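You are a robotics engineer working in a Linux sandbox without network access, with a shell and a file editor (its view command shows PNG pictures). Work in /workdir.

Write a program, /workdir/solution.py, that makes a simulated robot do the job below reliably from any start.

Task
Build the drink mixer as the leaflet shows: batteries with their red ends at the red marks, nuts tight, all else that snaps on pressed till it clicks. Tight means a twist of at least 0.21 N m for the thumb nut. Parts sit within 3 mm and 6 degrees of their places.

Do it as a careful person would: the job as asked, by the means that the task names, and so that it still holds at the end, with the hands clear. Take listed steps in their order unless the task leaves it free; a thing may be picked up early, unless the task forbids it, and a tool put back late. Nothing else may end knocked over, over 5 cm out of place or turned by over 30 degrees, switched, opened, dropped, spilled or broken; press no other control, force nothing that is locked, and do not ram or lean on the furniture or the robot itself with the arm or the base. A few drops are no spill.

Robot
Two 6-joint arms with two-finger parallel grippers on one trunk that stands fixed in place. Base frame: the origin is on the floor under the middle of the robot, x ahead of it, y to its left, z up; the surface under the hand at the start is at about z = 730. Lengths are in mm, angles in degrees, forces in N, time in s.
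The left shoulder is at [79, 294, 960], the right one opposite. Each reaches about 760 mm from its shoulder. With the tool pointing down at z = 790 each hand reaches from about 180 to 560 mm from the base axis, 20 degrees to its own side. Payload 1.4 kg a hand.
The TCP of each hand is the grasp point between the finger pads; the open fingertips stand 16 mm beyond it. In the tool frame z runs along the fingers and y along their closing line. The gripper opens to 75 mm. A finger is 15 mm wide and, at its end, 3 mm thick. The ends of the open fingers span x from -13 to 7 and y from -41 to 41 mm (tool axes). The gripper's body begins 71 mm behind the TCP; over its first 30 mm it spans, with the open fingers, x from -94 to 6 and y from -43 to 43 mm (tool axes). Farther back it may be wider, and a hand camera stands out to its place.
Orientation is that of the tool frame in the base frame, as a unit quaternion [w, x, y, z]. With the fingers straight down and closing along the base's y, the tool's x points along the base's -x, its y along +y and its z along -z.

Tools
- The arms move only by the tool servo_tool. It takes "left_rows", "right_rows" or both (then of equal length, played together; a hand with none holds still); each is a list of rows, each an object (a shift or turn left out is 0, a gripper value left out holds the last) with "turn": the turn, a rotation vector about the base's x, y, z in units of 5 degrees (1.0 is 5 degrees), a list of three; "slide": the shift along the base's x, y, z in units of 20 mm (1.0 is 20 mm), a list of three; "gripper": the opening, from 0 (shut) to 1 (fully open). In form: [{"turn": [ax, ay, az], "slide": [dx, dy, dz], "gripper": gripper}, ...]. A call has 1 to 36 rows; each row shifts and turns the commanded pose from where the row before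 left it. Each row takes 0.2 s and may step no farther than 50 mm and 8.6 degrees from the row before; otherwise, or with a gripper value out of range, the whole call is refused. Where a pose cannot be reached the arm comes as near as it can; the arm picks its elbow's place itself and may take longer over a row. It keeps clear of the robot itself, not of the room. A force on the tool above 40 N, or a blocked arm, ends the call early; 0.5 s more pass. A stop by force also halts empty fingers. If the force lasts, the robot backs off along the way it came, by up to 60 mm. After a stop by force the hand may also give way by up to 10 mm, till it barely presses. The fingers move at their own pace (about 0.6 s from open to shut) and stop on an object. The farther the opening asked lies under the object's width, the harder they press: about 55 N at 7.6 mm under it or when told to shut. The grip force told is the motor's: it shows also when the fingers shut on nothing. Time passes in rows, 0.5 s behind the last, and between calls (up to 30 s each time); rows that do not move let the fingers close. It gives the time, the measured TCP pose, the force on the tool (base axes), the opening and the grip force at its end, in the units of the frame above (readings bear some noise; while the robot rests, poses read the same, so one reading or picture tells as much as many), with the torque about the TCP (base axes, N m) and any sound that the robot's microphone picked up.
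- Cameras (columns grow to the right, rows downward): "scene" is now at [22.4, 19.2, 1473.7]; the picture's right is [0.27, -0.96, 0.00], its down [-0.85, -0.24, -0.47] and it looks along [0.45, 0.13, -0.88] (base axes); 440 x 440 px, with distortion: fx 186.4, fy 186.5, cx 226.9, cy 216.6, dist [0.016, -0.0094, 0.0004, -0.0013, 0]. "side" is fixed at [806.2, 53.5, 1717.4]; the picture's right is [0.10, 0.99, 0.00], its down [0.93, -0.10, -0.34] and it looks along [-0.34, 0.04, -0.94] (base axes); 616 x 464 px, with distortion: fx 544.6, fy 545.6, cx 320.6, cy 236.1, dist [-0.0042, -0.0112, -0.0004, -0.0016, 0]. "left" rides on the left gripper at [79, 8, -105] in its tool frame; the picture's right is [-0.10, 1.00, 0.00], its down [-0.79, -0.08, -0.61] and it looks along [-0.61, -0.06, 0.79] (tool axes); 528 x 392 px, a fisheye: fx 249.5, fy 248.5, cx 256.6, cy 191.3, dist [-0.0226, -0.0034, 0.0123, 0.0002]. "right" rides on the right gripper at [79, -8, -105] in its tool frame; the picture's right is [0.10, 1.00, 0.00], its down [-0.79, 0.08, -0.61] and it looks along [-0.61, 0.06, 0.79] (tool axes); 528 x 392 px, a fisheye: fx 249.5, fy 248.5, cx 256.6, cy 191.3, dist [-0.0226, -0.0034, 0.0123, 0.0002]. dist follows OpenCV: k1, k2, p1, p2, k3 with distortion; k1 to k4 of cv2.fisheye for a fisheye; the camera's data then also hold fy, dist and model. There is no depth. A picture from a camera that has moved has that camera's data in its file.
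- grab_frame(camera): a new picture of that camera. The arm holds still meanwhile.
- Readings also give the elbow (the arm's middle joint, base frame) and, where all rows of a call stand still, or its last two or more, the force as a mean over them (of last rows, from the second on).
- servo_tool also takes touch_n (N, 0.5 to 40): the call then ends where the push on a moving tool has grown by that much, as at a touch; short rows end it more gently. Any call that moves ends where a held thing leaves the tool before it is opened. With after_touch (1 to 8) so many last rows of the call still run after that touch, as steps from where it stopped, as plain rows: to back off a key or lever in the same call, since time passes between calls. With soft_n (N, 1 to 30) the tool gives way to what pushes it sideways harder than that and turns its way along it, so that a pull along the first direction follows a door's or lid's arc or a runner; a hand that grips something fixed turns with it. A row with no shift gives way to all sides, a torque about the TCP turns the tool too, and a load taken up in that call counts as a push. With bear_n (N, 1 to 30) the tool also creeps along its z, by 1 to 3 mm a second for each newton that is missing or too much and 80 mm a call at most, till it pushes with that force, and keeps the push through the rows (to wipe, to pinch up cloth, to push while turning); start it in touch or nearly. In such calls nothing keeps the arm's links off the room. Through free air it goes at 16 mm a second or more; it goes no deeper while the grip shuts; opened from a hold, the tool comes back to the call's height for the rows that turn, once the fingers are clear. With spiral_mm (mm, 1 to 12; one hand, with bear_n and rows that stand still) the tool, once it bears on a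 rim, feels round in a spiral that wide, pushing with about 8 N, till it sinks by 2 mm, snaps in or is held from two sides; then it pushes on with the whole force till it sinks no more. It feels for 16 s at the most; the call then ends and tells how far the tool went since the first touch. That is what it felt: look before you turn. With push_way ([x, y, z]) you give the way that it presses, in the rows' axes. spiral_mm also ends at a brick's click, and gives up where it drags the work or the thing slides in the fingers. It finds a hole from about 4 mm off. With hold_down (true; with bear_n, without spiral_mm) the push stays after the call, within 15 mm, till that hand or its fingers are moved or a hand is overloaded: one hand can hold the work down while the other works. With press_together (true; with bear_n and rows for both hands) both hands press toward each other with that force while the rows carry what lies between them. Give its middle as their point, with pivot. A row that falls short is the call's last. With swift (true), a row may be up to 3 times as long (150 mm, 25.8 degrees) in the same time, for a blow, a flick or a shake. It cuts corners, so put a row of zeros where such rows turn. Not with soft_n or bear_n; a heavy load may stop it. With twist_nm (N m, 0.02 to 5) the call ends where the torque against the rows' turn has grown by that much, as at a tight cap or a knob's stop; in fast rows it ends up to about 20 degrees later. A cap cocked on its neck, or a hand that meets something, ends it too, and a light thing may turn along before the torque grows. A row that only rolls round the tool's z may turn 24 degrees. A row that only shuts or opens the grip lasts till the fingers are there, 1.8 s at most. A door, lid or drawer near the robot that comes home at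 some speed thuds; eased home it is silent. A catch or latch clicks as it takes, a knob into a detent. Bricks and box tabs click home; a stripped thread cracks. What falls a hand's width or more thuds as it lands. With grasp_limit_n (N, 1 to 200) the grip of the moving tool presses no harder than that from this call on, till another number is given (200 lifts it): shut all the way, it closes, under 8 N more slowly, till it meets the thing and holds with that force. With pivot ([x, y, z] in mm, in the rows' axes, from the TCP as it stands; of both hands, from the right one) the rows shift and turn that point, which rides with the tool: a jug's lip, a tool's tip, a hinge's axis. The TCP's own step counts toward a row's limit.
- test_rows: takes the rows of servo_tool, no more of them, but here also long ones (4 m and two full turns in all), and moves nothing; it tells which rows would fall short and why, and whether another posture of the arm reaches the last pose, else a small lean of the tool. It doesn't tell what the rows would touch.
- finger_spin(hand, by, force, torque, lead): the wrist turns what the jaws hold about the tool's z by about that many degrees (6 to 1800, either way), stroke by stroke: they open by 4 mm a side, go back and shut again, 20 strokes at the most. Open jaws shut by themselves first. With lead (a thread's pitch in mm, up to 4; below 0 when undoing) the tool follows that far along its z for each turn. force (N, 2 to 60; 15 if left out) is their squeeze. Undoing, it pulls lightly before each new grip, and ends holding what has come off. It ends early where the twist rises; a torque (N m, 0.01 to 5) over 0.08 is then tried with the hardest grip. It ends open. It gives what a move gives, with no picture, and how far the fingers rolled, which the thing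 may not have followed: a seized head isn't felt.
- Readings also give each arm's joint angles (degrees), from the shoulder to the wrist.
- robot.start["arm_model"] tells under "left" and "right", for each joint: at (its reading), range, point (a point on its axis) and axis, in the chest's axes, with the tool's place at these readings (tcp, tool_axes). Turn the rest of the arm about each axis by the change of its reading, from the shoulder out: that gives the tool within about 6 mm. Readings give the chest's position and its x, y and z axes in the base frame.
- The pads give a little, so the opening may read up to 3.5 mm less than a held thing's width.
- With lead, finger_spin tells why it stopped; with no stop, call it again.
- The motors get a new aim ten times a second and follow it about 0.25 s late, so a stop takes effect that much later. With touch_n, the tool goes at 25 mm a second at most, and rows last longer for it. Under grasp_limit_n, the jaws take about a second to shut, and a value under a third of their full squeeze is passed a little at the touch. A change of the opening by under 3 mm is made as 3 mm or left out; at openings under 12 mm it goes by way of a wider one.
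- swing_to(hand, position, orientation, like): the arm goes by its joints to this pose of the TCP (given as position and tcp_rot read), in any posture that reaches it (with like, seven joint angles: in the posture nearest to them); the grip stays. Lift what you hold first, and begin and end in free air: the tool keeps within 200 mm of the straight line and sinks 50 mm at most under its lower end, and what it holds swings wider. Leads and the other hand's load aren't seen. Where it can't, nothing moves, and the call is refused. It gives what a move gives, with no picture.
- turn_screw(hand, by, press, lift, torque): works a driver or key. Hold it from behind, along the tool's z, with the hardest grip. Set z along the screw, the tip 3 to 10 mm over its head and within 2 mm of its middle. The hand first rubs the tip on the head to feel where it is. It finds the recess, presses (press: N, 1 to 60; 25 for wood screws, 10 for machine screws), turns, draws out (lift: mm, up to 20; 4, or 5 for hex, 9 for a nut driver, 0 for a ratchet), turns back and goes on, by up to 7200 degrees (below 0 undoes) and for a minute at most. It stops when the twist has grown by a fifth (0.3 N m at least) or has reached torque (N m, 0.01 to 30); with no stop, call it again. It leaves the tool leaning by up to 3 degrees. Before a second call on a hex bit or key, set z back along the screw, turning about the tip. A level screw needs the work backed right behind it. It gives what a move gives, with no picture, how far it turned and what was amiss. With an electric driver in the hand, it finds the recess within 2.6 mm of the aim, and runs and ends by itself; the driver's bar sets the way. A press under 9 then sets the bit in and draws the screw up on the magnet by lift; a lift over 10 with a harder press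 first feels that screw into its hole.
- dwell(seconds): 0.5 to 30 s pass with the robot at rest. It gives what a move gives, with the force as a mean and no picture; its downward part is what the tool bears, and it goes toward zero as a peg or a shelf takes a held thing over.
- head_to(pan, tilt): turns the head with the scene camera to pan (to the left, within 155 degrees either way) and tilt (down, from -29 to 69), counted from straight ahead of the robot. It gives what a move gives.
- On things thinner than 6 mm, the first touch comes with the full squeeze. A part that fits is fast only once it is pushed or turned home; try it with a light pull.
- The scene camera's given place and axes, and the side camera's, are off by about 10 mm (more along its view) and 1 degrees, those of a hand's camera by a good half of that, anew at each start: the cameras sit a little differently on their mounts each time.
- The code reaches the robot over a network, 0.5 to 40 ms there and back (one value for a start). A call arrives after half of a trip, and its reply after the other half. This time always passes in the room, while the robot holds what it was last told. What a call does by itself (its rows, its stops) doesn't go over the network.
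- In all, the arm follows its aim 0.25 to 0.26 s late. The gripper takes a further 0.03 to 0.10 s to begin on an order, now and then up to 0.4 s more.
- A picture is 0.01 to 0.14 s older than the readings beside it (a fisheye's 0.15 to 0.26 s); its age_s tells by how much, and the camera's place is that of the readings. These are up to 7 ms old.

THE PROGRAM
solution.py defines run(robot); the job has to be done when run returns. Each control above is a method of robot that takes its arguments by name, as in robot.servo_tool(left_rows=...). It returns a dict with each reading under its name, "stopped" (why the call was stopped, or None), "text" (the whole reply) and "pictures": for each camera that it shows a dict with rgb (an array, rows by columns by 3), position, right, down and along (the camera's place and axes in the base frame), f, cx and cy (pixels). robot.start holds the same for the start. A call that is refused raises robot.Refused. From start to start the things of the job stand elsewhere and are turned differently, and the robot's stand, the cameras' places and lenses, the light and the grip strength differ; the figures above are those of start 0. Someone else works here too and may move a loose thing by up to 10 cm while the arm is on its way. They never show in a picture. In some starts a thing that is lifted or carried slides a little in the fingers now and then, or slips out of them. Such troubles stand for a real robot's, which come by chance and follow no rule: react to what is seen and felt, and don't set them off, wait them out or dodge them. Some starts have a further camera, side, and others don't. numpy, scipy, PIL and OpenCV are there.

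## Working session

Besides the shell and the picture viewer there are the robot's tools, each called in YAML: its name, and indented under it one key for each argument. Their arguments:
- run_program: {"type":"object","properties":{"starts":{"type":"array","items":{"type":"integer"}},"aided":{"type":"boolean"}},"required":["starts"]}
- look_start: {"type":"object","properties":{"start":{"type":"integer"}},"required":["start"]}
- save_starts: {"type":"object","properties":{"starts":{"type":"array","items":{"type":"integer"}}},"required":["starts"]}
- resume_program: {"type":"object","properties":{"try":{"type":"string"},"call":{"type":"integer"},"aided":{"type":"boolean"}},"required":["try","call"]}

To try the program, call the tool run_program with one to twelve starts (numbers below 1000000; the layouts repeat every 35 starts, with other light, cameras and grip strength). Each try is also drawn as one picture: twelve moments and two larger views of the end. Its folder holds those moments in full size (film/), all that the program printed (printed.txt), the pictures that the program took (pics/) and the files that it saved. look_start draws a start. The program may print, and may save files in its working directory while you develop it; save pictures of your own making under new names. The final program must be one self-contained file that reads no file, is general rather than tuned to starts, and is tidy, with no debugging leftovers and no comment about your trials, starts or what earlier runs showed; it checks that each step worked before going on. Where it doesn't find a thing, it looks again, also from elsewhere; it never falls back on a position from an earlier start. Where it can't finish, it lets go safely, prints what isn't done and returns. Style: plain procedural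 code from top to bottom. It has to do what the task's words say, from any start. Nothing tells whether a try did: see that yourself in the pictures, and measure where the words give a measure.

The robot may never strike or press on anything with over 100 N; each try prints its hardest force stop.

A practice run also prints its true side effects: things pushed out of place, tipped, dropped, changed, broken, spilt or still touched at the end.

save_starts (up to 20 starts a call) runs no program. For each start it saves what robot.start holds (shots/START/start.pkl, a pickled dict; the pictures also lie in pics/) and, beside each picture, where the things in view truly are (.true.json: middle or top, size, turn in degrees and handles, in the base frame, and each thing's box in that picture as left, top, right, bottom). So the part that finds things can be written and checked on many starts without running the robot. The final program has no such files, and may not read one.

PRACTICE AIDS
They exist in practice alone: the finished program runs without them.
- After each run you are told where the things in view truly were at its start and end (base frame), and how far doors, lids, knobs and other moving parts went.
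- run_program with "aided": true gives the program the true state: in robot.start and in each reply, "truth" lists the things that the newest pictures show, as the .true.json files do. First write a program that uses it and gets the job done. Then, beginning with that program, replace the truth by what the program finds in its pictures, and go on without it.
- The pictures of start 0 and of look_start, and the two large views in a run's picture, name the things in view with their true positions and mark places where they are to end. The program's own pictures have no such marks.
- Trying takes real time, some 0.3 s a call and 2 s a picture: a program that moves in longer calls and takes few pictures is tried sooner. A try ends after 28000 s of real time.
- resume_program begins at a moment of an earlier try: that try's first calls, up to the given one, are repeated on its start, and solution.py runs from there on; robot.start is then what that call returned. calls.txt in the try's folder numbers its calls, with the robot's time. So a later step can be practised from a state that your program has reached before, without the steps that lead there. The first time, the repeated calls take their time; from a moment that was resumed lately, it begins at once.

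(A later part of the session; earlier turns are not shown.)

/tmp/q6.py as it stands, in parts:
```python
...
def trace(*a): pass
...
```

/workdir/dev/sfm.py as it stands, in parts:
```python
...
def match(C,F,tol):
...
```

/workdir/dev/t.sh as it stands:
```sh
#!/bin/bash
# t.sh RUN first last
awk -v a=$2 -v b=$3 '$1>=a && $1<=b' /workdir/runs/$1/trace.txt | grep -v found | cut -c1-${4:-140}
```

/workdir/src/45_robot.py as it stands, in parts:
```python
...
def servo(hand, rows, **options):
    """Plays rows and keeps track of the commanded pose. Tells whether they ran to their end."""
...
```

```bash
cd /workdir && cat src/70_looking.py && grep -n "def ease" -A32 src/65_holds.py
```

```text
# ---------------------------------------------------------------- keeping track of the parts

FIRM = ("sleeve", "bridge", "motor")


def the_base():
    return state.things[0]


def mounted(*kinds):
    return [thing for thing in state.things if "seat" in thing and (thing["kind"] in kinds or not kinds)]


def loose(*kinds):
    return [thing for thing in state.things if "seat" not in thing and thing["kind"] in (kinds or LEAFLET)]


def free_seats(kind):
    return [seat for seat in LEAFLET[kind].seats if not any(norm(part["seat"][:2, 3] - seat[:2, 3]) < 9 for part in mounted(kind))]


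def put_base(T):
    the_base()["T"] = T
    for part in mounted():
        part["T"] = T @ part["seat"]


def take_stock(views):
    """Finds the base and all parts that are not yet on it, and maps the rest of the room."""
    fitted, known = mounted(), []
    add_depth(views, [])
    for kind, count in COUNTS.items():
        wanted = count - len(mounted(kind))
        seats = [known[0]["T"] @ seat for seat in free_seats(kind)] if kind in state.handled and known else []
        found = search(kind, views, known, wanted, [thing["T"] for thing in loose(kind)], seats) if wanted else []
        trace("found", kind, *["%.2f@%d,%d,%d" % (t["score"], *t["T"][:3, 3]) for t in found[:wanted + 1]])  #D
        found = [thing for thing in found[:wanted] if thing["score"] > (0.15 if kind == "base" else 0.28)]
        if kind == "base":
            if not found:
                raise Trouble("the base is not to be seen")
            for part in fitted:
                part["T"] = found[0]["T"] @ part["seat"]
            found += fitted + loose("peg")
        known += found
        add_depth(views, found)
    state.things = known
    state.clutter, state.bare = map_clutter(views)


def look_around():
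    """New pictures of the whole table, from above all that has been built."""
    views, maps = [], room()
    for hand in SIDE:
        work_with(hand, 75)
        for x, y, z, heading, tilt, roll in SURVEY:
            try:
                travel(hand, mirrored(hand, x, y, z + 35, heading, tilt + 6, roll), maps)
            except Trouble:
                continue
            views.append(dict(picture(hand), clear=state.clear[hand]))
    return views


def look(hand):
    """A close picture; what the hand holds hides part of it."""
    view = picture(hand)
    if state.held:
        state.held["T"] = view["tool"] @ inv(state.held["G"])
        view["hands"].append((SHAPES[state.held["kind"]], state.held["T"]))
    return view


def moved(piece, by):
    if "planes" in piece:
        return hull(piece["corners"] + by)
    return dict(piece, low=piece["low"] + by[2], high=piece["high"] + by[2], at=piece["at"] + by * [1, 1, 0])


def likeliest(fits, bonus=0.08):
    """The best of some fits; the first, made from where the thing should be, has a head start."""
    return max(fits, key=lambda result: result[1] + bonus * (result is fits[0]))


def refit_base(view, radius=10):
    """Fits the base, with the parts that sit on it without play, to a close picture."""
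    T, firm = the_base()["T"], mounted(*FIRM)
    shape = SHAPES["base"] + [moved(piece, part["seat"][:3, 3]) for part in firm for piece in SHAPES[part["kind"]]]
    others = shapes_near(all_but(the_base(), state.held, *firm), T[:3, 3])
    slid = slide_onto(shape, yawed(yaw_of(T), [*T[:2, 3], TABLE]), [view], radius, others)
    T, match = likeliest([fit(shape, start, [view], [3, 3, 1.5, 0.6, 0.6, 2], others, spans=coarse + SPANS)
                          for start, coarse in ((T, ()), (slid, ()), (slid, (8, 6)))], 0.03)
    trace("  base", *gap(the_base()["T"], T), "m %.2f" % match)  #D
    if match < 0.27:
        raise Trouble("the base is not where it was")
    put_base(T)


def refit(thing, views, radius=7):
    """Fits a loose part to close pictures, unless something hides most of it; the last picture has to show that it is still there."""
    kind, T = thing["kind"], thing["T"]
    if kind == "base":
        return refit_base(views[-1])
    others, view = shapes_near(all_but(thing), T[:3, 3]), views[-1]
    if len(shown_edges(SHAPES[kind], T, view, others)[0]) < 0.55 * len(shown_edges(SHAPES[kind], T, view, [])[0]):
        return
    if len(views) == 1:
        T = slide_onto(SHAPES[kind], T, views, radius, others)
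    middle = pose(apply(T, MIDDLES[kind]))
    T = fit(SHAPES[kind], T, views, leeway(kind), others, middle)[0]
    match, colour = fit(SHAPES[kind], T, [view], leeway(kind), others, middle, SPANS[-2:])[1], paint_match(kind, T, [view], others)
    trace("  fit", kind, *gap(thing["T"], T), "m %.2f c %.2f v %d" % (match, colour, len(views)))  #D
    doubts = sum(failed == kind for failed, _ in state.failed[:-1])
    needed = (0.3 if kind == "beaker" else 0.42) - 0.06 * doubts
    if (match < 0.14 and colour < 0.4) or (len(views) == 1 and match + min(colour, 0.3) < needed):
        raise Trouble(f"the {kind} is not where it was")
    thing["T"] = T


def is_holding(hand):
    width = state.held["grip"]["width"]
    return max(width - 3.5, 0.6) < state.width[hand] < width + 3.5


def check_hold(hand, lifted=True):
    """Takes a picture and corrects where the part sits in the fingers: they push it level as they shut, and later it may slide down."""
    thing = state.held
    if not is_holding(hand):
        raise Trouble(f"the {thing['kind']} is not in the fingers")
    view = look(hand)
    closing = view["tool"][:3, 1]
    frame = yawed(np.degrees(np.arctan2(-closing[0], closing[1])), apply(view["tool"], thing["grip"]["pinch"]))
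    spread = [0.3, 0.7, 1.5, 0.7, 0.5 if thing["kind"] == "beaker" else 3, 0.7] if lifted else [1, 1, 0.3, 0.7, 1, 1]
    others = shapes_near(all_but(thing), frame[:3, 3])
    fits = [fit(SHAPES[thing["kind"]], raised(thing["T"], -drop), [dict(view, hands=view["hands"][:2])], spread, others, frame)
            for drop in ((0, 4, 8, 12) if lifted else (0,))]
    T, match = likeliest(fits)
    trace("  in hand", *gap(inv(frame) @ thing["T"], inv(frame) @ T), "m", *["%.2f" % f[1] for f in fits])  #D
    if match > 0.15:
        thing["T"], thing["G"] = T, inv(T) @ view["tool"]
    return view


def sits_at(thing, seat, view):
    """Whether a picture shows the part in its seat, or beside a shallow one; its pose is set to what is seen."""
    refit_base(view)
    kind, T = thing["kind"], the_base()["T"] @ seat
    others = shapes_near(all_but(thing), T[:3, 3])
    frame = pose(apply(T, MIDDLES[kind]))
    starts = [T] + [slide_onto(SHAPES[kind], T, [view], 8, others)] * (LEAFLET[kind].entry < 19)
    fits = [fit(SHAPES[kind], start, [view], [2, 2, 0.7, 1, 1, 2], others, frame) for start in starts]
    thing["T"], match = likeliest(fits, 0.15)
    shift, turn = gap(inv(the_base()["T"]) @ T, inv(the_base()["T"]) @ thing["T"])
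    trace("  SITS", kind, shift, turn, "m", *["%.2f" % f[1] for f in fits], "c %.2f" % paint_match(kind, thing["T"], [view], others))  #D
    return match > 0.15 and norm(shift) < 3.5
65:def ease(hand, T, width, maps, lift, seat=False):
66-    """How comfortably the hand comes straight down to this pose; below 0 if it cannot. A seat has room for the fingertips."""
67-    if reach(hand, T[:3, 3]) > 790:
68-        return -1
69-    postures = [joints(hand, T)]
70-    if joint_slack(hand, postures[0]) < 2:
71-        return -1
72-    postures.append(joints(hand, raised(T, lift)))
73-    slack = min(joint_slack(hand, q) for q in postures)
74-    if slack < 2:
75-        return -1
76-    postures += [joints(hand, raised(T, up)) for up in np.arange(20, lift - 10, 25)]
77-    tips, rest = 22, 22
78-    for q in postures:
79-        tips, rest = np.minimum((tips, rest), clearances(hand, q, width, maps))
80-        if (tips < 0 and not seat) or rest < 2:
81-            return -1
82-    tilt = tilt_of(T @ pose(R=DOWN))
83-    space = min(rest, 15) - 2 * max(7 - rest, 0) + 0.8 * min(tips, 7) + 0.6 * min(slack, 16)
84-    space -= 7 * (not seat and margin_of(maps, apply(T, SIGHT)) < 0)
85-    return max(12 + space - 0.1 * tilt - 0.1 * max(tilt - 30, 0) - 25 * min(abs(T[2, 1]), 0.2), 0)
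86-
87-
88-def lift_at(kind, T):
89-    """How far straight up a part is taken from this pose to be free, also of a guide that it sits on."""
90-    seats = [the_base()["T"] @ seat for seat in LEAFLET[kind].seats] if kind in LEAFLET else []
91-    guides = [seat[2, 3] + LEAFLET[kind].entry + HOVER - T[2, 3] for seat in seats if norm(gap(seat, T)[0][:2]) < 9 and T[2, 3] > seat[2, 3] - 9]
92-    return max([PICK_LIFT.get(kind, 45)] + guides)
93-
94-
95-def ways_to(kind, T, maps, among=None, seat=False):
96-    """For each hand and hold that can reach a part at this pose: the ease, and the best turn about the part's axis."""
97-    lift, spare = (LEAFLET[kind].entry + HOVER, LEAFLET[kind].spare) if seat else (lift_at(kind, T), ROOM_TO_OPEN)
```

```bash
cd /workdir && head -5 runs/043_start284/servo.txt | cut -c1-260; ls runs | tail -30 | tr '\n' ' '; grep -n "servo.txt" -B8 -A8 dev/hooks.py | head -70; dev/t.sh 043_start284 790 1030 170
```

```text
1 l 2 [0 0 0] [0 0 0] -> [ 309.2  131.7 1007.2] [29.9 14.6  0.  81.8 83.3 90.2 30. ] [ 0.5  0.3 -0.8] 75.0 1.5
2 l 10 [-78.8 298.7 -26. ] [ 0.   0.1 30. ] -> [226.5 429.4 980. ] [-36.3  -3.8   0.  108.3  75.5  90.3  -6.2] [-0.3 -0.8  0. ] 75.0 4.0
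3 r 2 [0 0 0] [0 0 0] -> [ 307.4 -548.   953.9] [-40.2  24.2   0.   81.   74.3  90.4 -40.2] [ 0.2  1.  -0.7] 75.0 4.9
4 r 6 [-76.9 117.8  27.3] [  0.6  -0.3 -29.9] -> [ 231.5 -433.5  980.4] [-36.6  -2.8   0.  107.2  75.2  89.8  -6.9] [ 1.4 -0.2 -0.2] 75.0 6.7
5 l 6 [ 23.8 -98.9 -29. ] [ -2.6   7.2 -25. ] -> [253.1 332.2 952. ] [ -8.5   0.1   0.  112.6  74.6  90.1  -3.6] [-0.9  0.6 -0.2] 75.0 8.4
040_start260 040_start266 040_start273 041_start262 041_start263 041_start265 041_start268 041_start269 041_start270 041_start271 041_start274 041_start275 042_start276 042_start277 042_start278 042_start279 042_start281 042_start287 042_start288 042_start294 042_start308 043_start282 043_start283 043_start284 043_start285 043_start286 043_start289 043_start290 043_start291 043_start292 5-class Rec:
6-    def __init__(s,robot,n=0): s.r=robot; s.start=robot.start; s.Refused=robot.Refused; s.n=n
7-    def __getattr__(s,n):
8-        def f(**k):
9-            r=getattr(s.r,n)(**k); s.n+=1
10-            x=' | '.join(l for l in r['text'].split('\n') if l.startswith(('heard','stopped')) or 'out of reach' in l)
11-            if x: trace('   !',x[:170])
12-            if n=='servo_tool':
13:                if DEV.log is None: DEV.log=open('servo.txt','w',buffering=1)
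14-                for h in SIDE:
15-                    rows=k.get(h+'_rows')
16-                    if rows: print(s.n,h[0],len(rows),20*np.sum([x.get('slide',[0,0,0]) for x in rows],0),5*np.sum([x.get('turn',[0,0,0]) for x in rows],0),'->',np.array(r[h+'_position']),np.array(r[h+'_joint angles']),np.array(r[h+'_wrist_force']),r[h+'_gripper_width'],'%.1f'%r['t'],file=DEV.log)
17-            if r.get('truth'): DEV.truth=r['truth']
18-            return r
19-        return f
20-def trace(*a):
21-    if DEV.out is None: DEV.out=open('trace.txt','w',buffering=1)
791   in hand [ 0.1 -0.   0.1] [-0.2  0.  -0.2] m 0.59 0.59 0.29 0.23
795   in hand [-0.1  0.  -0.3] [-0.1 -0.  -0.1] m 0.50 0.49 0.32 0.17
795   base [ 2.4 -0.1  0.7] [ 0.1 -0.   0. ] m 0.51
801   in hand [-0.1  0.   0. ] [-0.1 -0.2 -0.1] m 0.52 0.50 0.33 0.23
801   base [-1.   0.1 -1.8] [ 0.   0.1 -0.1] m 0.51
814   touch (6, 0) -0.9 [0.6 6.  4.1] [-0.2 -0.1 -0. ] F[ 4.4 -0.6  4. ]
826   touch (0, 0) -3.0 [0.3 0.  2. ] [ 0.1  0.  -0.2] F[-0.2  0.2  2.2]
826   down 2.0 [0.3 0.  2. ] [ 0.1  0.  -0.2] F[-0.2  0.2  2.2]
827   press 9 [446.6  45.  791.3] [-1.3, 1.7, 6.0]
828   press 13 [446.4  44.8 790.1] [1.1, 0.3, 10.5]
829    ! heard: snap
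829   press 17 [445.7  44.8 788.1] [3.1, -1.1, 14.6]
834   base [-0.7 -0.7 -0.1] [-0.  -0.1 -0.1] m 0.52
834   SITS cover [-0.4 -0.   0.6] [ 0.3 -0.6 -0.2] m 0.49 0.49 c 0.97
834 CK 1156s cpu 230s
834 RAKE dish [766.2 328.4] left tilt 52 [-89.9  -3.6   0. ] ease 67
841   fit dish [ 8.3  3.9 -0.1] [0. 0. 0.] m 0.12 c 0.28 v 1
841 TROUBLE the dish is not where it was @ fit_next move_away rake refit
896 CK 1265s cpu 264s
896 MOVE dish [765.7 328.3] to [370. 175.] ('left', 18) tilt 52 ease 21
901   fit dish [ 1.9 -9.3  0.4] [-0.  0. -0.] m 0.01 c 0.00 v 1
901 TROUBLE the dish is not where it was @ fit_next relocate pick grasp refit
955 CK 1368s cpu 299s
955 MOVE dish [765.3 328.5] to [370. 175.] ('left', 8) tilt 52 ease 21
960   fit dish [10.4  2.6 -1.4] [-0. -0. -0.] m 0.35 c 0.50 v 1
962    ! stopped in row 3 (left hand): the force on the tool passed its limit at 40 N (the readings are from after the stop); the commanded pose is now the measured one
962   held back [23.1  4.2 30.4] [ 0.3 -3.5  0.4] [3.9, 0.1, 0.5]
962 TROUBLE the hand is held back @ fit_next relocate pick grasp settle
1014 CK 1477s cpu 346s
1014 MOVE dish [766.8 328.6] to [370. 175.] ('left', 18) tilt 52 ease 21
1019   fit dish [-4.7  7.3  0.1] [0. 0. 0.] m 0.01 c -0.00 v 1
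1019 TROUBLE the dish is not where it was @ fit_next relocate pick grasp refit
1019 END 1500s cpu 357s
```

```bash
cd /workdir && cat > dev/el.py <<'E'
import re,glob,sys
import numpy as np
for d in sorted(glob.glob('runs/0[34]*_start*')):
    n=int(d.split('/')[1][:3])
    if n<int(sys.argv[1]): continue
    try: L=open(d+'/servo.txt').read().split('\n'); T=open(d+'/trace.txt').read().split('\n')
    except: continue
    seg=[];cur=None
    for l in L:
        m=re.findall(r'\[([^\]]*)\]',l)
        if len(m)<5: continue
        c=int(l.split()[0]); q=np.array(m[3].split(),float); p=np.array(m[2].split(),float)
        if q[3]<float(sys.argv[2]):
            if cur and c-cur[1]<6: cur[1]=c; cur[2]=min(cur[2],q[3]); cur[3]=min(cur[3],p[2])
            else: cur=[c,c,q[3],p[2]]; seg.append(cur)
    for a,b,e,z in seg:
        head=[t for t in T if re.match(r'\d+ (JOB|MOVE|RAKE|TIGHTEN|BASE)',t) and int(t.split()[0])<=a][-1:]
        tr=[t for t in T if 'TROUBLE' in t and a<=int(t.split()[0])<=b+3]
        print(d[5:],a,b,'elbow %.0f z %.0f'%(e,z),(head or [''])[0][:60],'||',(tr or [''])[0][:50])
E
python3 dev/el.py 38 38
```

```text
038_start175 353 390 elbow 25 z 748 348 JOB battery [336.8 244.9] [-86.  14.] ('right', 7) tilt  || 
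038_start175 768 768 elbow 34 z 1015 740 JOB cover [502.2 433.1] [-86.   0.] ('left', 7) tilt 28  || 
038_start175 953 954 elbow 36 z 907 949 JOB beaker [490.5  51.1] [50.  0.] ('left', 4) tilt 0 0  || 
038_start175 1128 1128 elbow 38 z 957 1101 JOB sleeve [ 573.2 -176.4] [104.   0.] ('left', 24) til || 
038_start175 1699 1699 elbow 34 z 950 1696 TIGHTEN left 10 330 180 || 1702 TROUBLE the hand is held back @ fit_nuts tigh
038_start175 1971 1977 elbow 24 z 925 1968 TIGHTEN left 42 315 165 || 
038_start175 1986 1987 elbow 38 z 926 1968 TIGHTEN left 42 315 165 || 
038_start175 1995 1995 elbow 37 z 939 1968 TIGHTEN left 42 315 165 || 
038_start179 714 714 elbow 38 z 799 674 JOB cover [553.2 326.3] [-86.   0.] ('left', 4) tilt 0 0 || 
038_start179 742 747 elbow 36 z 798 738 RAKE dish [767.1 328.7] left tilt 52 [-89.9  -3.7   0. ] || 743 TROUBLE the dish is not where it was @ fit_nex
038_start179 801 812 elbow 32 z 762 798 RAKE dish [768.  328.6] left tilt 52 [-89.9  -3.6   0. ] || 
038_start181 282 289 elbow 28 z 801 255 JOB battery [356.8 -85.7] [-86.  42.] ('right', 16) tilt || 287 TROUBLE the base is not where it was @ fit_nex
038_start187 1025 1031 elbow 27 z 852 1019 JOB beaker [257.8 214.3] [50.  0.] ('right', 6) tilt 20 || 
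038_start187 1047 1049 elbow 28 z 880 1019 JOB beaker [257.8 214.3] [50.  0.] ('right', 6) tilt 20 || 
038_start188 845 845 elbow 37 z 886 824 JOB beaker [338.6 281.2] [50.  0.] ('left', 6) tilt 20 6 || 
038_start188 877 878 elbow 37 z 896 876 JOB sleeve [ 520.5 -299. ] [104.   0.] ('right', 18) til || 
038_start188 1219 1235 elbow 35 z 749 1213 JOB ring [666.8  93.9] [-4.  0.] ('left', 9) tilt 42 31 || 
038_start188 1567 1567 elbow 38 z 942 1562 TIGHTEN left 20 480 345 || 
038_start191 714 714 elbow 38 z 777 705 JOB dish [705.1 157.1] [50.  0.] ('left', 6) tilt 42 330 || 
038_start191 723 725 elbow 35 z 792 705 JOB dish [705.1 157.1] [50.  0.] ('left', 6) tilt 42 330 || 
038_start194 98 98 elbow 32 z 894 54 MOVE ring [382.   26.3] to [300.  70.] ('right', 4) tilt  || 
038_start194 413 419 elbow 37 z 786 389 JOB knob [558.6 432.9] [-26. -50.] ('left', 4) tilt 0 28 || 
038_start196 744 744 elbow 36 z 940 723 JOB bridge [ 546.9 -206.1] [50.  0.] ('right', 6) tilt 2 || 
038_start196 1215 1261 elbow 17 z 916 1196 JOB nut [ 184.2 -127.4] [-4.  0.] ('right', 1) tilt 30  || 
038_start196 1269 1270 elbow 37 z 919 1254 TIGHTEN right 52 195 60 || 
038_start196 1501 1501 elbow 35 z 1051 1483 JOB whisk [ 348.1 -329.8] [50.  0.] ('right', 8) tilt 3 || 
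038_start196 1549 1549 elbow 36 z 1034 1545 JOB motor [ 281.8 -295.5] [50.  0.] ('right', 7) tilt 2 || 
039_start211 78 99 elbow 22 z 820 75 MOVE sleeve [ 433.4 -350.4] to [ 224.7 -180.3] ('left', 2 || 
039_start211 164 174 elbow 32 z 766 158 MOVE cap [ 580.5 -360.9] to [ 335. -350.] ('right', 5) t || 
039_start211 182 185 elbow 30 z 804 158 MOVE cap [ 580.5 -360.9] to [ 335. -350.] ('right', 5) t || 
039_start211 1534 1537 elbow 34 z 916 1530 TIGHTEN right 28 180 45 || 
039_start212 58 58 elbow 37 z 861 54 MOVE beaker [550.8 187.2] to [ 230. -235.] ('right', 15)  || 
039_start212 572 586 elbow 36 z 798 540 JOB cover [414.9 301. ] [-86.   0.] ('left', 4) tilt 0 1 || 
039_start214 250 252 elbow 36 z 934 248 MOVE sleeve [ 521.4 -290.7] to [265. 188.] ('left', 30)  || 
039_start214 262 280 elbow 34 z 851 248 MOVE sleeve [ 521.4 -290.7] to [265. 188.] ('left', 30)  || 
039_start216 458 477 elbow 30 z 751 453 RAKE battery [700.  167.7] left tilt 52 [-39.2   8.1   0 || 
039_start216 485 493 elbow 35 z 751 482 RAKE battery [672.5 177.4] left tilt 45 [-39.2   7.9   0 || 
039_start216 562 564 elbow 32 z 795 559 MOVE battery [631.9 182.7] to [370.  70.] ('left', 20) t || 
039_start222 606 606 elbow 38 z 895 559 JOB beaker [548.  206.2] [50.  0.] ('left', 7) tilt 28 0 || 
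039_start222 622 625 elbow 37 z 894 559 JOB beaker [548.  206.2] [50.  0.] ('left', 7) tilt 28 0 || 
039_start222 834 839 elbow 35 z 799 830 JOB ring [337.5 159.4] [104.   0.] ('right', 3) tilt 10  || 
039_start222 850 853 elbow 34 z 796 830 JOB ring [337.5 159.4] [104.   0.] ('right', 3) tilt 10  || 
039_start222 1339 1350 elbow 28 z 917 1336 TIGHTEN right 28 195 60 || 
039_start222 1368 1368 elbow 38 z 919 1336 TIGHTEN right 28 195 60 || 
039_start222 1374 1377 elbow 36 z 915 1336 TIGHTEN right 28 195 60 || 
039_start222 1385 1385 elbow 38 z 922 1336 TIGHTEN right 28 195 60 || 
039_start222 1391 1391 elbow 38 z 920 1336 TIGHTEN right 28 195 60 || 
039_start232 621 625 elbow 31 z 854 617 JOB beaker [638.4 252.1] [50.  0.] ('left', 7) tilt 28 0 || 
039_start232 638 641 elbow 37 z 842 617 JOB beaker [638.4 252.1] [50.  0.] ('left', 7) tilt 28 0 || 
039_start232 741 741 elbow 37 z 1036 737 JOB sleeve [ 523.6 -258.8] [-4.  0.] ('right', 19) tilt  || 
039_start237 733 737 elbow 34 z 892 690 JOB beaker [426.3 397.4] [50.  0.] ('left', 5) tilt 10 6 || 
039_start237 1876 1885 elbow 37 z 782 1867 RAKE cap [771.  122.4] left tilt 63 [-64.7  62.5   0. ] || 
039_start238 152 152 elbow 38 z 792 125 MOVE battery [406.  -96.3] to [ 265. -175.] ('left', 14) || 
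039_start238 1590 1601 elbow 24 z 917 1586 TIGHTEN right 20 210 60 || 
039_start238 1608 1609 elbow 33 z 942 1586 TIGHTEN right 20 210 60 || 
040_start250 1225 1227 elbow 36 z 794 1221 MOVE nut [ 577.8 -232.9] to [300. -35.] ('right', 5) ti || 
040_start250 1240 1243 elbow 35 z 783 1221 MOVE nut [ 577.8 -232.9] to [300. -35.] ('right', 5) ti || 
040_start252 258 258 elbow 37 z 904 232 JOB battery [557.4 304.9] [-86. -42.] ('left', 17) tilt  || 
040_start252 508 518 elbow 37 z 788 475 JOB knob [516.9 208. ] [-26. -50.] ('left', 4) tilt 0 34 || 
040_start252 535 535 elbow 38 z 797 534 JOB cover [417.3 434.6] [-86.   0.] ('left', 5) tilt 10  || 
040_start253 327 344 elbow 25 z 748 323 MOVE battery [714.6 427.7] to [335. -70.] ('left', 21) t || 
040_start253 379 391 elbow 34 z 792 358 JOB battery [337.4 -72.5] [-86.  42.] ('left', 15) tilt  || 
040_start253 402 409 elbow 28 z 773 358 JOB battery [337.4 -72.5] [-86.  42.] ('left', 15) tilt  || 
040_start255 1599 1599 elbow 24 z 1021 1574 JOB motor [ 642.3 -301.8] [50.  0.] ('right', 7) tilt 2 || 
040_start259 1699 1702 elbow 26 z 976 1677 JOB motor [ 511.8 -258.3] [50.  0.] ('right', 3) tilt 1 || 1699 TROUBLE the motor slipped out of the fingers 
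040_start259 4918 4923 elbow 36 z 935 4901 JOB motor [261.9 -37.5] [50.  0.] ('right', 5) tilt 10  || 
040_start259 4949 4949 elbow 38 z 933 4901 JOB motor [261.9 -37.5] [50.  0.] ('right', 5) tilt 10  || 
040_start259 4959 4959 elbow 38 z 935 4901 JOB motor [261.9 -37.5] [50.  0.] ('right', 5) tilt 10  || 
040_start259 4983 4983 elbow 38 z 933 4901 JOB motor [261.9 -37.5] [50.  0.] ('right', 5) tilt 10  || 
040_start259 5027 5032 elbow 36 z 930 4901 JOB motor [261.9 -37.5] [50.  0.] ('right', 5) tilt 10  || 
040_start259 5063 5063 elbow 37 z 931 4901 JOB motor [261.9 -37.5] [50.  0.] ('right', 5) tilt 10  || 
040_start259 5069 5085 elbow 28 z 930 4901 JOB motor [261.9 -37.5] [50.  0.] ('right', 5) tilt 10  || 
040_start259 5155 5156 elbow 38 z 933 4901 JOB motor [261.9 -37.5] [50.  0.] ('right', 5) tilt 10  || 
040_start259 5188 5190 elbow 36 z 930 4901 JOB motor [261.9 -37.5] [50.  0.] ('right', 5) tilt 10  || 
040_start259 5196 5196 elbow 38 z 934 4901 JOB motor [261.9 -37.5] [50.  0.] ('right', 5) tilt 10  || 
040_start259 5224 5225 elbow 37 z 933 4901 JOB motor [261.9 -37.5] [50.  0.] ('right', 5) tilt 10  || 
040_start259 5232 5237 elbow 35 z 930 4901 JOB motor [261.9 -37.5] [50.  0.] ('right', 5) tilt 10  || 
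040_start260 414 417 elbow 36 z 787 408 JOB knob [ 439.3 -110. ] [-26. -50.] ('left', 3) tilt 10 || 
040_start260 431 431 elbow 36 z 783 408 JOB knob [ 439.3 -110. ] [-26. -50.] ('left', 3) tilt 10 || 
040_start260 527 530 elbow 37 z 792 524 JOB dish [741.3 355.5] [50.  0.] ('left', 7) tilt 48 0 4 || 
040_start260 611 611 elbow 28 z 1100 582 JOB beaker [544.5 380.9] [50.  0.] ('left', 7) tilt 28 7 || 
040_start266 604 604 elbow 31 z 887 578 JOB beaker [573.3 204.4] [50.  0.] ('left', 7) tilt 28 1 || 
040_start266 636 636 elbow 32 z 888 578 JOB beaker [573.3 204.4] [50.  0.] ('left', 7) tilt 28 1 || 
040_start266 658 661 elbow 37 z 886 578 JOB beaker [573.3 204.4] [50.  0.] ('left', 7) tilt 28 1 || 
040_start266 1535 1536 elbow 36 z 1016 1511 JOB whisk [ 349.6 -328. ] [50.  0.] ('right', 8) tilt 3 || 
040_start266 1581 1581 elbow 37 z 1025 1576 JOB motor [ 283.7 -293.4] [50.  0.] ('right', 6) tilt 2 || 
041_start262 1027 1053 elbow 31 z 819 1023 JOB beaker [796.2 194.3] [50.  0.] ('left', 15) tilt 75 || 
041_start263 543 544 elbow 36 z 888 516 JOB beaker [530.7 219.7] [50.  0.] ('left', 6) tilt 20 6 || 
041_start265 1070 1089 elbow 29 z 751 1062 MOVE ring [629.2 -25.3] to [335.  35.] ('right', 8) til || 
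041_start268 639 643 elbow 35 z 858 634 JOB beaker [635.6 332.9] [50.  0.] ('left', 7) tilt 28 0 || 
041_start268 659 661 elbow 33 z 862 634 JOB beaker [635.6 332.9] [50.  0.] ('left', 7) tilt 28 0 || 
041_start269 599 599 elbow 38 z 885 577 JOB beaker [567.4 110.1] [50.  0.] ('left', 7) tilt 28 3 || 
041_start269 643 643 elbow 35 z 895 577 JOB beaker [567.4 110.1] [50.  0.] ('left', 7) tilt 28 3 || 
041_start269 661 665 elbow 31 z 898 577 JOB beaker [567.4 110.1] [50.  0.] ('left', 7) tilt 28 3 || 
041_start271 1775 1775 elbow 37 z 814 1772 JOB cap [ 636.2 -454. ] [50.  0.] ('right', 7) tilt 28  || 
041_start274 1554 1562 elbow 34 z 847 1547 JOB whisk [ 745.  -165.8] [50.  0.] ('right', 12) tilt  || 
041_start274 1579 1581 elbow 36 z 861 1547 JOB whisk [ 745.  -165.8] [50.  0.] ('right', 12) tilt  || 1584 TROUBLE the base is not where it was @ fit_ne
042_start276 1743 1743 elbow 37 z 943 1741 TIGHTEN right 10 225 60 || 
042_start278 412 428 elbow 32 z 787 392 JOB battery [299.9 138.1] [-86.  42.] ('left', 16) tilt  || 
042_start278 437 441 elbow 34 z 809 392 JOB battery [299.9 138.1] [-86.  42.] ('left', 16) tilt  || 
042_start281 848 848 elbow 37 z 1026 844 JOB bridge [ 350.3 -204.8] [50.  0.] ('right', 13) tilt  || 
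042_start281 1432 1453 elbow 30 z 754 1428 JOB nut [ 225.3 -266.4] [-4.  0.] ('left', 1) tilt 30 4 || 
042_start287 245 249 elbow 37 z 802 218 JOB battery [560.6 305.7] [-86. -42.] ('left', 17) tilt  || 
042_start287 276 278 elbow 36 z 809 274 MOVE battery [289.6 185. ] to [300. 210.] ('left', 4) ti || 
042_start287 858 858 elbow 38 z 920 848 JOB sleeve [ 483.1 -196.2] [104.   0.] ('left', 21) tilt || 
042_start287 1698 1698 elbow 38 z 952 1666 JOB motor [ 596.1 -168. ] [50.  0.] ('right', 7) tilt 2 || 
042_start288 359 395 elbow 25 z 746 355 MOVE battery [714.6 428.6] to [265. 245.] ('left', 21) t || 
042_start294 673 673 elbow 26 z 917 649 JOB dish [653.4 229.5] [50.  0.] ('left', 6) tilt 42 0 4 || 
042_start308 901 910 elbow 36 z 742 894 JOB ring [672.2 125.9] [-4.  0.] ('left', 9) tilt 42 15  || 
042_start308 921 921 elbow 38 z 776 894 JOB ring [672.2 125.9] [-4.  0.] ('left', 9) tilt 42 15  || 
042_start308 1449 1449 elbow 36 z 812 1429 MOVE whisk [ 659.8 -125.6] to [230.  49.] ('right', 17) || 
043_start282 642 657 elbow 35 z 798 616 JOB cover [412.6 302.2] [-86.   0.] ('left', 4) tilt 0 1 || 
043_start284 627 627 elbow 38 z 765 606 MOVE knob [681.4  -0.7] to [335. -35.] ('left', 11) tilt || 
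043_start284 840 840 elbow 37 z 801 834 RAKE dish [766.2 328.4] left tilt 52 [-89.9  -3.6   0. ] || 841 TROUBLE the dish is not where it was @ fit_nex
043_start284 900 900 elbow 28 z 820 896 MOVE dish [765.7 328.3] to [370. 175.] ('left', 18) tilt || 901 TROUBLE the dish is not where it was @ fit_nex
043_start284 958 964 elbow 27 z 776 955 MOVE dish [765.3 328.5] to [370. 175.] ('left', 8) tilt  || 962 TROUBLE the hand is held back @ fit_next reloc
043_start284 1018 1018 elbow 28 z 803 1014 MOVE dish [766.8 328.6] to [370. 175.] ('left', 18) til || 1019 TROUBLE the dish is not where it was @ fit_ne
043_start285 1240 1244 elbow 36 z 793 1235 MOVE nut [ 576.5 -234.9] to [335.   0.] ('right', 5) ti || 
043_start285 1262 1262 elbow 37 z 795 1235 MOVE nut [ 576.5 -234.9] to [335.   0.] ('right', 5) ti || 
043_start286 460 475 elbow 30 z 751 455 RAKE battery [701.8 169. ] left tilt 52 [-39.2   8.    0 || 
043_start286 1860 1861 elbow 37 z 815 1855 JOB cap [ 594.8 -318.8] [50.  0.] ('right', 3) tilt 10  || 
043_start286 1875 1877 elbow 36 z 805 1855 JOB cap [ 594.8 -318.8] [50.  0.] ('right', 3) tilt 10  || 
043_start289 404 424 elbow 33 z 800 386 JOB cover [312.4 225.1] [-86.   0.] ('left', 5) tilt 10  || 
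043_start289 891 896 elbow 30 z 780 886 JOB ring [ 706.2 -342.4] [-4.  0.] ('right', 9) tilt 42  || 
043_start289 907 909 elbow 38 z 749 886 JOB ring [ 706.2 -342.4] [-4.  0.] ('right', 9) tilt 42  || 
043_start290 668 668 elbow 38 z 978 646 JOB beaker [331.1 359. ] [50.  0.] ('left', 6) tilt 20 7 || 
043_start291 1172 1172 elbow 37 z 922 1158 TIGHTEN right 10 195 30 || 
043_start292 744 746 elbow 31 z 878 737 JOB beaker [264.7 210.3] [50.  0.] ('right', 6) tilt 20  || 
043_start292 759 761 elbow 34 z 877 737 JOB beaker [264.7 210.3] [50.  0.] ('right', 6) tilt 20  || 
043_start292 1021 1023 elbow 35 z 802 1017 JOB ring [337.1 159.2] [104.   0.] ('right', 3) tilt 10 || 
043_start292 1034 1036 elbow 36 z 803 1017 JOB ring [337.1 159.2] [104.   0.] ('right', 3) tilt 10 || 
```

```bash
cd /workdir && awk '($1>=836 && $1<=842)||($1>=897&&$1<=903)||($1>=956&&$1<=964)||($1>=1015)' runs/043_start284/servo.txt | cut -c1-200; sed -n 1,140p src/45_robot.py
```

```text
836 l 2 [ 1.7 -0.3  0.6] [-0.1 -0.4  0.1] -> [455.7  23.2 824. ] [32.7 58.9  0.  51.4 64.6 92.4 36.4] [ 3.3 -2.7  0.3] 20.9 1057.0
837 l 2 [0 0 0] [0 0 0] -> [454.5  23.7 822.1] [32.7 58.9  0.  51.8 64.5 92.4 36.4] [ 2.  -0.7  0.7] 0.0 1058.2
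838 l 2 [-1.2  0.5 -1.9] [ 0.2  0.2 -0.1] -> [453.8  24.2 820.8] [32.7 59.   0.  52.1 64.4 92.4 36.4] [ 1.5 -0.9 -0.1] 0.0 1059.2
839 l 2 [-0.7  0.5 -1.3] [0.1 0.1 0. ] -> [452.7  25.  819.2] [32.7 59.   0.  52.4 64.3 92.4 36.4] [ 1.6 -1.3  0.8] 0.0 1060.1
840 l 22 [309.1 284.7 -20.9] [  3.  -51.3   2.6] -> [761.5 308.8 800.8] [-0.3 77.3  0.  37.4  8.7 92.2  1.1] [-2.2 -0.6  0.1] 0.0 1065.3
842 r 2 [-1.9  0.1  0.4] [-0.1  0.1 -0.4] -> [ 230.7 -436.1  986.1] [-36.   -3.7   0.  106.5  75.7  91.2  -8.3] [ 0.3 -0.1  0. ] 17.8 1066.3
897 r 12 [-171.5 -100.     9.1] [-3.4 13.  49.6] -> [ 233.4 -434.9  978.7] [-35.8  -2.4   0.  107.2  74.8  90.6  -8. ] [ 1.4 -0.3  0.5] 74.6 1192.4
898 l 2 [0 0 0] [0 0 0] -> [243.4 436.6 977.7] [-33.8  -2.9   0.  107.5  72.2  92.9  -3.7] [0.8 0.2 0.2] 16.0 1193.8
899 l 36 [ 370.6 -262.7   -2.4] [  1.9 -37.3 -24.7] -> [610.9 173.9 977.8] [ 15.2  40.6   0.   57.   42.3 102.7  18.2] [-0.6 -1.  -0.5] 16.0 1207.2
900 l 15 [ 152.   164.7 -162.4] [  4.8 -14.5   9.6] -> [766.7 337.3 819.6] [ -0.6  80.2   0.   27.8  15.1 102.5   8.7] [-9.   0.3  0.5] 16.0 1210.7
902 l 36 [-437.5   70.8  191.6] [-2.7 40.9  4. ] -> [ 327.7  409.5 1005.1] [-20.3  -1.8   0.  100.2  65.   92.7  -2.6] [-2.6 -1.1 -2.3] 16.0 1219.2
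903 l 6 [-86.1  28.2 -31.7] [-5.6 12.5 11.6] -> [242.2 438.8 972.1] [-34.1  -2.6   0.  108.6  71.   93.2  -5. ] [1.6 0.5 0.7] 16.0 1220.9
956 r 12 [-171.  -101.     6.7] [-3.5 13.2 49.5] -> [ 234.7 -437.3  975.8] [-36.1  -1.9   0.  107.3  74.1  90.6  -8.2] [ 1.4 -0.7  0. ] 74.6 1334.1
957 l 2 [0 0 0] [0 0 0] -> [242.5 436.  977.2] [-33.6  -3.1   0.  107.9  72.1  93.3  -3.8] [ 0.2 -0.4 -0.9] 15.5 1335.5
958 l 36 [ 520.1 -150.5 -140.7] [  6.6 -53.1 -44.9] -> [759.4 289.6 831.5] [ -1.2  77.9   0.   28.1  19.6  78.5 -10.4] [-10.2  -0.3   0.3] 15.5 1344.0
959 l 2 [  2.4  -0.5 -24.5] [-0. -0.  0.] -> [766.1 287.  818.8] [ -1.   80.1   0.   27.6  16.1  78.6 -10.3] [-0.7 -0.6  0.1] 15.5 1344.9
961 l 3 [  0.8  -2.8 -11.3] [-0.2  0.1 -0.2] -> [761.8 282.3 794.3] [ -0.6  82.4   0.   27.4  15.7  78.8 -10.2] [ 1.4 -0.2 -1.5] 15.5 1346.1
962 l 3 [ 5.2  1.9 13.2] [-0.2 -1.5 -0.1] -> [752.9 283.2 776.1] [ -0.8  82.7   0.   29.4  15.9  78.1 -10.1] [3.9 0.1 0.5] 15.5 1347.3
963 l 5 [-0.3  0.1 34.8] [ 0.  0. -0.] -> [751.8 283.6 811.7] [ -0.8  78.9   0.   28.9  20.3  78.1 -10.1] [ 2.   0.4 -0.9] 15.5 1348.8
964 l 2 [0 0 0] [0 0 0] -> [751.8 283.9 812.2] [ -0.9  78.5   0.   29.8  19.7  78.1 -10.1] [-2.1 -0.8  0.3] 74.5 1350.2
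1015 r 12 [-170.4  -99.9    9. ] [-3.7 12.8 49. ] -> [ 234.1 -437.5  978.4] [-36.5  -1.7   0.  106.6  74.9  90.3  -8. ] [ 0.8 -0.3 -0.3] 74.6 1469.0
1016 l 2 [0 0 0] [0 0 0] -> [242.8 437.  977.6] [-33.8  -3.    0.  107.7  72.1  93.2  -4. ] [2.6 1.5 1.4] 15.5 1470.4
1017 l 36 [ 486.8 -111.7  -74.6] [  8.2 -48.7 -19.7] -> [728.2 324.2 904.1] [-0.1 62.2  0.  41.3 24.2 99.7  6.8] [ 0.6 -0.3 -0.3] 15.5 1480.1
1018 l 7 [ 37.5  12.7 -90.7] [-0.  -4.3  3.4] -> [763.5 336.4 803.2] [ -0.7  81.4   0.   28.3  14.7 102.    8.5] [-7.8  0.4 -0.9] 15.5 1482.0
# ---------------------------------------------------------------- the robot

state = SimpleNamespace(robot=None, reply=None, read={}, aim={}, width={}, play={"left": 0.0, "right": 0.0},
                        errors={"left": np.zeros(24), "right": np.zeros(24)}, mount={}, given_mount={}, wood={},
                        foot={}, offsets={}, clear={}, way_out={"left": 0, "right": 0}, snaps=0,
                        things=[], clutter=None, bare=None, hand=None, held=None, failed=[], handled=set())


class Trouble(Exception):
    """A step did not go as it should."""


def note(reply):
    for hand in SIDE:
        w, x, y, z = reply[hand + "_tcp_rot"]
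        T = pose(reply[hand + "_position"], Rotation.from_quat([x, y, z, w]).as_matrix())
        swing = inverse(hand, T)[0] - inverse(hand, state.read.get(hand, T))[0]
        state.play[hand] = np.clip(state.play[hand] + swing / 0.15, -1, 1)
        state.read[hand], state.width[hand] = T, reply[hand + "_gripper_width"]
    state.reply = reply
    listen(reply)
    return reply


def listen(reply):
    state.snaps += sum("heard" in line and ("snap" in line or "click" in line) for line in reply["text"].splitlines())


def tool(hand):
    """Where the hand's TCP truly is."""
    return true_flange(hand, state.read[hand], state.errors[hand], state.play[hand])


def as_read(hand, T):
    return read_flange(hand, T, state.errors[hand], state.play[hand])


def row(shift=(0, 0, 0), turn=(0, 0, 0)):
    return {"slide": [float(v) / 20 for v in shift], "turn": [float(v) / 5 for v in turn]}


def rows_along(start, path, pace):
    """Rows that lead through these poses, at most pace mm each."""
    rows = []
    for goal in path:
        shift, turn = gap(start, goal)
        count = math.ceil(max(norm(shift) / pace, norm(turn) / 8, 1e-6))
        rows += [row(shift / count, turn / count)] * count
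        start = goal
    return rows


def servo(hand, rows, **options):
    """Plays rows and keeps track of the commanded pose. Tells whether they ran to their end."""
    for first in range(0, len(rows), 36):
        reply = note(state.robot.servo_tool(**{hand + "_rows": rows[first:first + 36]}, **options))
        if reply["stopped"] or "out of reach" in reply["text"]:
            state.aim[hand] = state.read[hand]
            if state.held and "left the tool" in reply["text"]:
                raise Trouble(f"the {state.held['kind']} slipped out of the fingers")
            return False
        for step in rows[first:first + 36]:
            aim = state.aim.get(hand, state.read[hand])
            state.aim[hand] = pose(aim[:3, 3] + 20 * np.array(step.get("slide", 0)), rot(5 * np.array(step.get("turn", [0, 0, 0]))) @ aim[:3, :3])
    return True


def steer(hand, path, pace=5, **options):
    """Commands the hand along these poses, whatever holds it back."""
    return servo(hand, rows_along(state.aim[hand], [as_read(hand, T) for T in path], pace) + [{}], **options)


def follow(hand, path, pace=35, **options):
    """Moves a free hand from where it is along these poses."""
    state.aim[hand] = state.read[hand]
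    return steer(hand, path, pace, **options)


def nudge(hand, T, share):
    """Moves the joints gently a share of the way to this pose; a nearly straight elbow, which would swing far, is spared."""
    q = inverse(hand, state.read[hand])
    start, places, axes = forward(hand, q)
    slopes = np.r_[np.radians(np.cross(axes, start[:3, 3] - places)).T, 3 * axes.T]
    shift, turn = gap(start, as_read(hand, T))
    change = share * np.linalg.solve(slopes.T @ slopes + 0.3 * np.eye(6), slopes.T @ np.r_[shift, 3 * turn])
    path = [forward(hand, on_the_way)[0] for on_the_way in np.linspace(q, q + change, math.ceil(np.abs(change).max() / 1.3) + 1)[1:]]
    return servo(hand, rows_along(start, path, 10) + [{}])


def settle(hand, T, within=0.8):
    """Nudges the hand, which trails its command, until it stands at this pose."""
    state.aim[hand] = state.read[hand]
    for tried in range(11):
        shift, turn = gap(tool(hand), T)
        if max(norm(shift), norm(turn)) < within * (1 + max(tried - 3, 0) / 4) or not nudge(hand, T, 1 if norm(shift) > 3 else 0.8):
            break
        if norm(gap(state.read[hand], state.aim[hand])[0]) > 25:
            relax(hand)
            break
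    state.aim[hand] = state.read[hand]
    if norm(gap(tool(hand), T)[0]) > 5 + within:
        trace("  held back", *gap(tool(hand), T), state.reply[hand + "_wrist_force"])  #D
        raise Trouble("the hand is held back")


def jaws(hand, width, **options):
    return servo(hand, [{"gripper": float(np.clip(width / 75, 0, 1))}, {}], **options)


def raw_picture(hand):
    reply = state.robot.grab_frame(camera=hand)
    listen(reply)
    shot = reply["pictures"][hand]
    axes = Rotation.from_matrix(np.array([shot["right"], shot["down"], shot["along"]]).T).as_matrix()
    return {"hand": hand, "rgb": shot["rgb"], "focal": np.array([shot["f"], shot["fy"]]), "centre": np.array([shot["cx"], shot["cy"]]),
            "dist": shot["dist"], "T": pose(shot["position"], axes), "read": state.read[hand], "play": state.play[hand]}


@functools.cache
def lens_field(height, width):
    field = np.zeros((height, width), np.float32)
    field[3:-3, 3:-3] = np.hypot(*np.ogrid[3 - height // 2:height // 2 - 3, 3 - width // 2:width // 2 - 3]) < 250
    return field


def develop(view, hands):
    """Adds the colours, as shares of the table's, and what hides the view."""
    view["colour"] = view["rgb"].astype(np.float32) / state.wood[view["hand"]]
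    view["field"], view["hands"] = lens_field(*view["rgb"].shape[:2]), hands
    return view


def picture(hand):
    view = raw_picture(hand)
    view["tool"] = true_flange(hand, view["T"] @ inv(state.given_mount[hand]), state.errors[hand], view["play"])
    view["T"], view["clear"] = view["tool"] @ state.mount[hand], True
    return develop(view, [(gripper(state.width[hand]), view["tool"]), (gripper(state.width[OTHER[hand]]), tool(OTHER[hand]))])


def press(hand, newtons, at):
```

```bash
cd /workdir && ls runs/043_start284/ && ls runs/043_start284/pics | tail -12 && sed -n '900,903p;959,962p' runs/043_start284/calls.txt | cut -c1-200; sed -n 140,200p src/45_robot.py; cat dev/pk.py | head -40
```

```text
calls.txt
ck
film
film.png
looks
pics
printed.txt
servo.txt
solution.py
trace.txt
989_right.json
989_right.png
991_right.json
991_right.png
993_right.json
993_right.png
995_right.json
995_right.png
997_right.json
997_right.png
999_right.json
999_right.png
900 1210.7 s servo_tool
901 1210.7 s grab_frame
902 1219.2 s servo_tool
903 1220.9 s servo_tool
959 1344.9 s servo_tool
960 1344.9 s grab_frame
961 1346.1 s servo_tool
962 1347.3 s servo_tool
def press(hand, newtons, at):
    """Bears straight down through this point: each soft joint is asked for the torque that takes."""
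    q = inverse(hand, state.read[hand])
    T, places, axes = forward(hand, q)
    torques = np.cross(axes, T[:3, 3] + at - tool(hand)[:3, 3] - places)[:, 2] * newtons / 1000
    return servo(hand, rows_along(state.aim[hand], [forward(hand, q - np.degrees(torques / STIFFNESS))[0]], 10) + [{}] * 2)


def relax(hand):
    """Takes the command back to where the hand stands, for as long as that eases it and does not just move it."""
    before = np.inf
    for _ in range(4):
        lead = norm(gap(state.aim[hand], state.read[hand])[0])
        if not 1.5 < lead < 0.7 * before:
            break
        servo(hand, rows_along(state.aim[hand], [state.read[hand]], 15) + [{}])
        before = lead
    state.aim[hand] = state.read[hand]


def lower(hand, T, most=9.0):
    """Lets the hand straight down to this pose, steering it on the way, till it is there or bears on something;
    far above the pose it pushes harder. Gives how far above the pose it stays."""
    sunk = 0
    for _ in range(60):
        shift, turn = gap(tool(hand), T)
        lead, twist = gap(state.read[hand], state.aim[hand])
        if shift[2] > -0.7 or lead[2] < -most - max(8 * (sunk > 1), 12 * (shift[2] < -19)):
            break
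        aside = 0.7 * shift[:2] - 0.5 * lead[:2] * (norm(lead[:2]) > 6)
        down = np.clip(-shift[2] / 2 - 4, 2.5, 22) if lead[2] > -6 else 2.5
        if not servo(hand, rows_along(pose(), [pose([*aside, -down], rot(0.5 * turn * (norm(twist) < 4)))], 6) + [{}]):
            break
        sunk = gap(tool(hand), T)[0][2] - shift[2]
    return -gap(tool(hand), T)[0][2]
# usage: pk.py RUNPREFIX half size ncol start:call ... : one look each
exec(open('/workdir/dev/lk.py').read().split("if __name__")[0])
a=sys.argv; ims=[]
for x in a[5:]:
    s,n=x.split(':'); run='%s_start%s'%(a[1],s); load_state(run)
    for l in looks(run,int(n),int(n)):
        im=tile(*l,int(a[2]),int(a[3])); cv2.putText(im,'s'+s,(60,14),0,.5,(255,255,0),1); ims.append(im)
save('a.png',grid(ims,int(a[4])))
```

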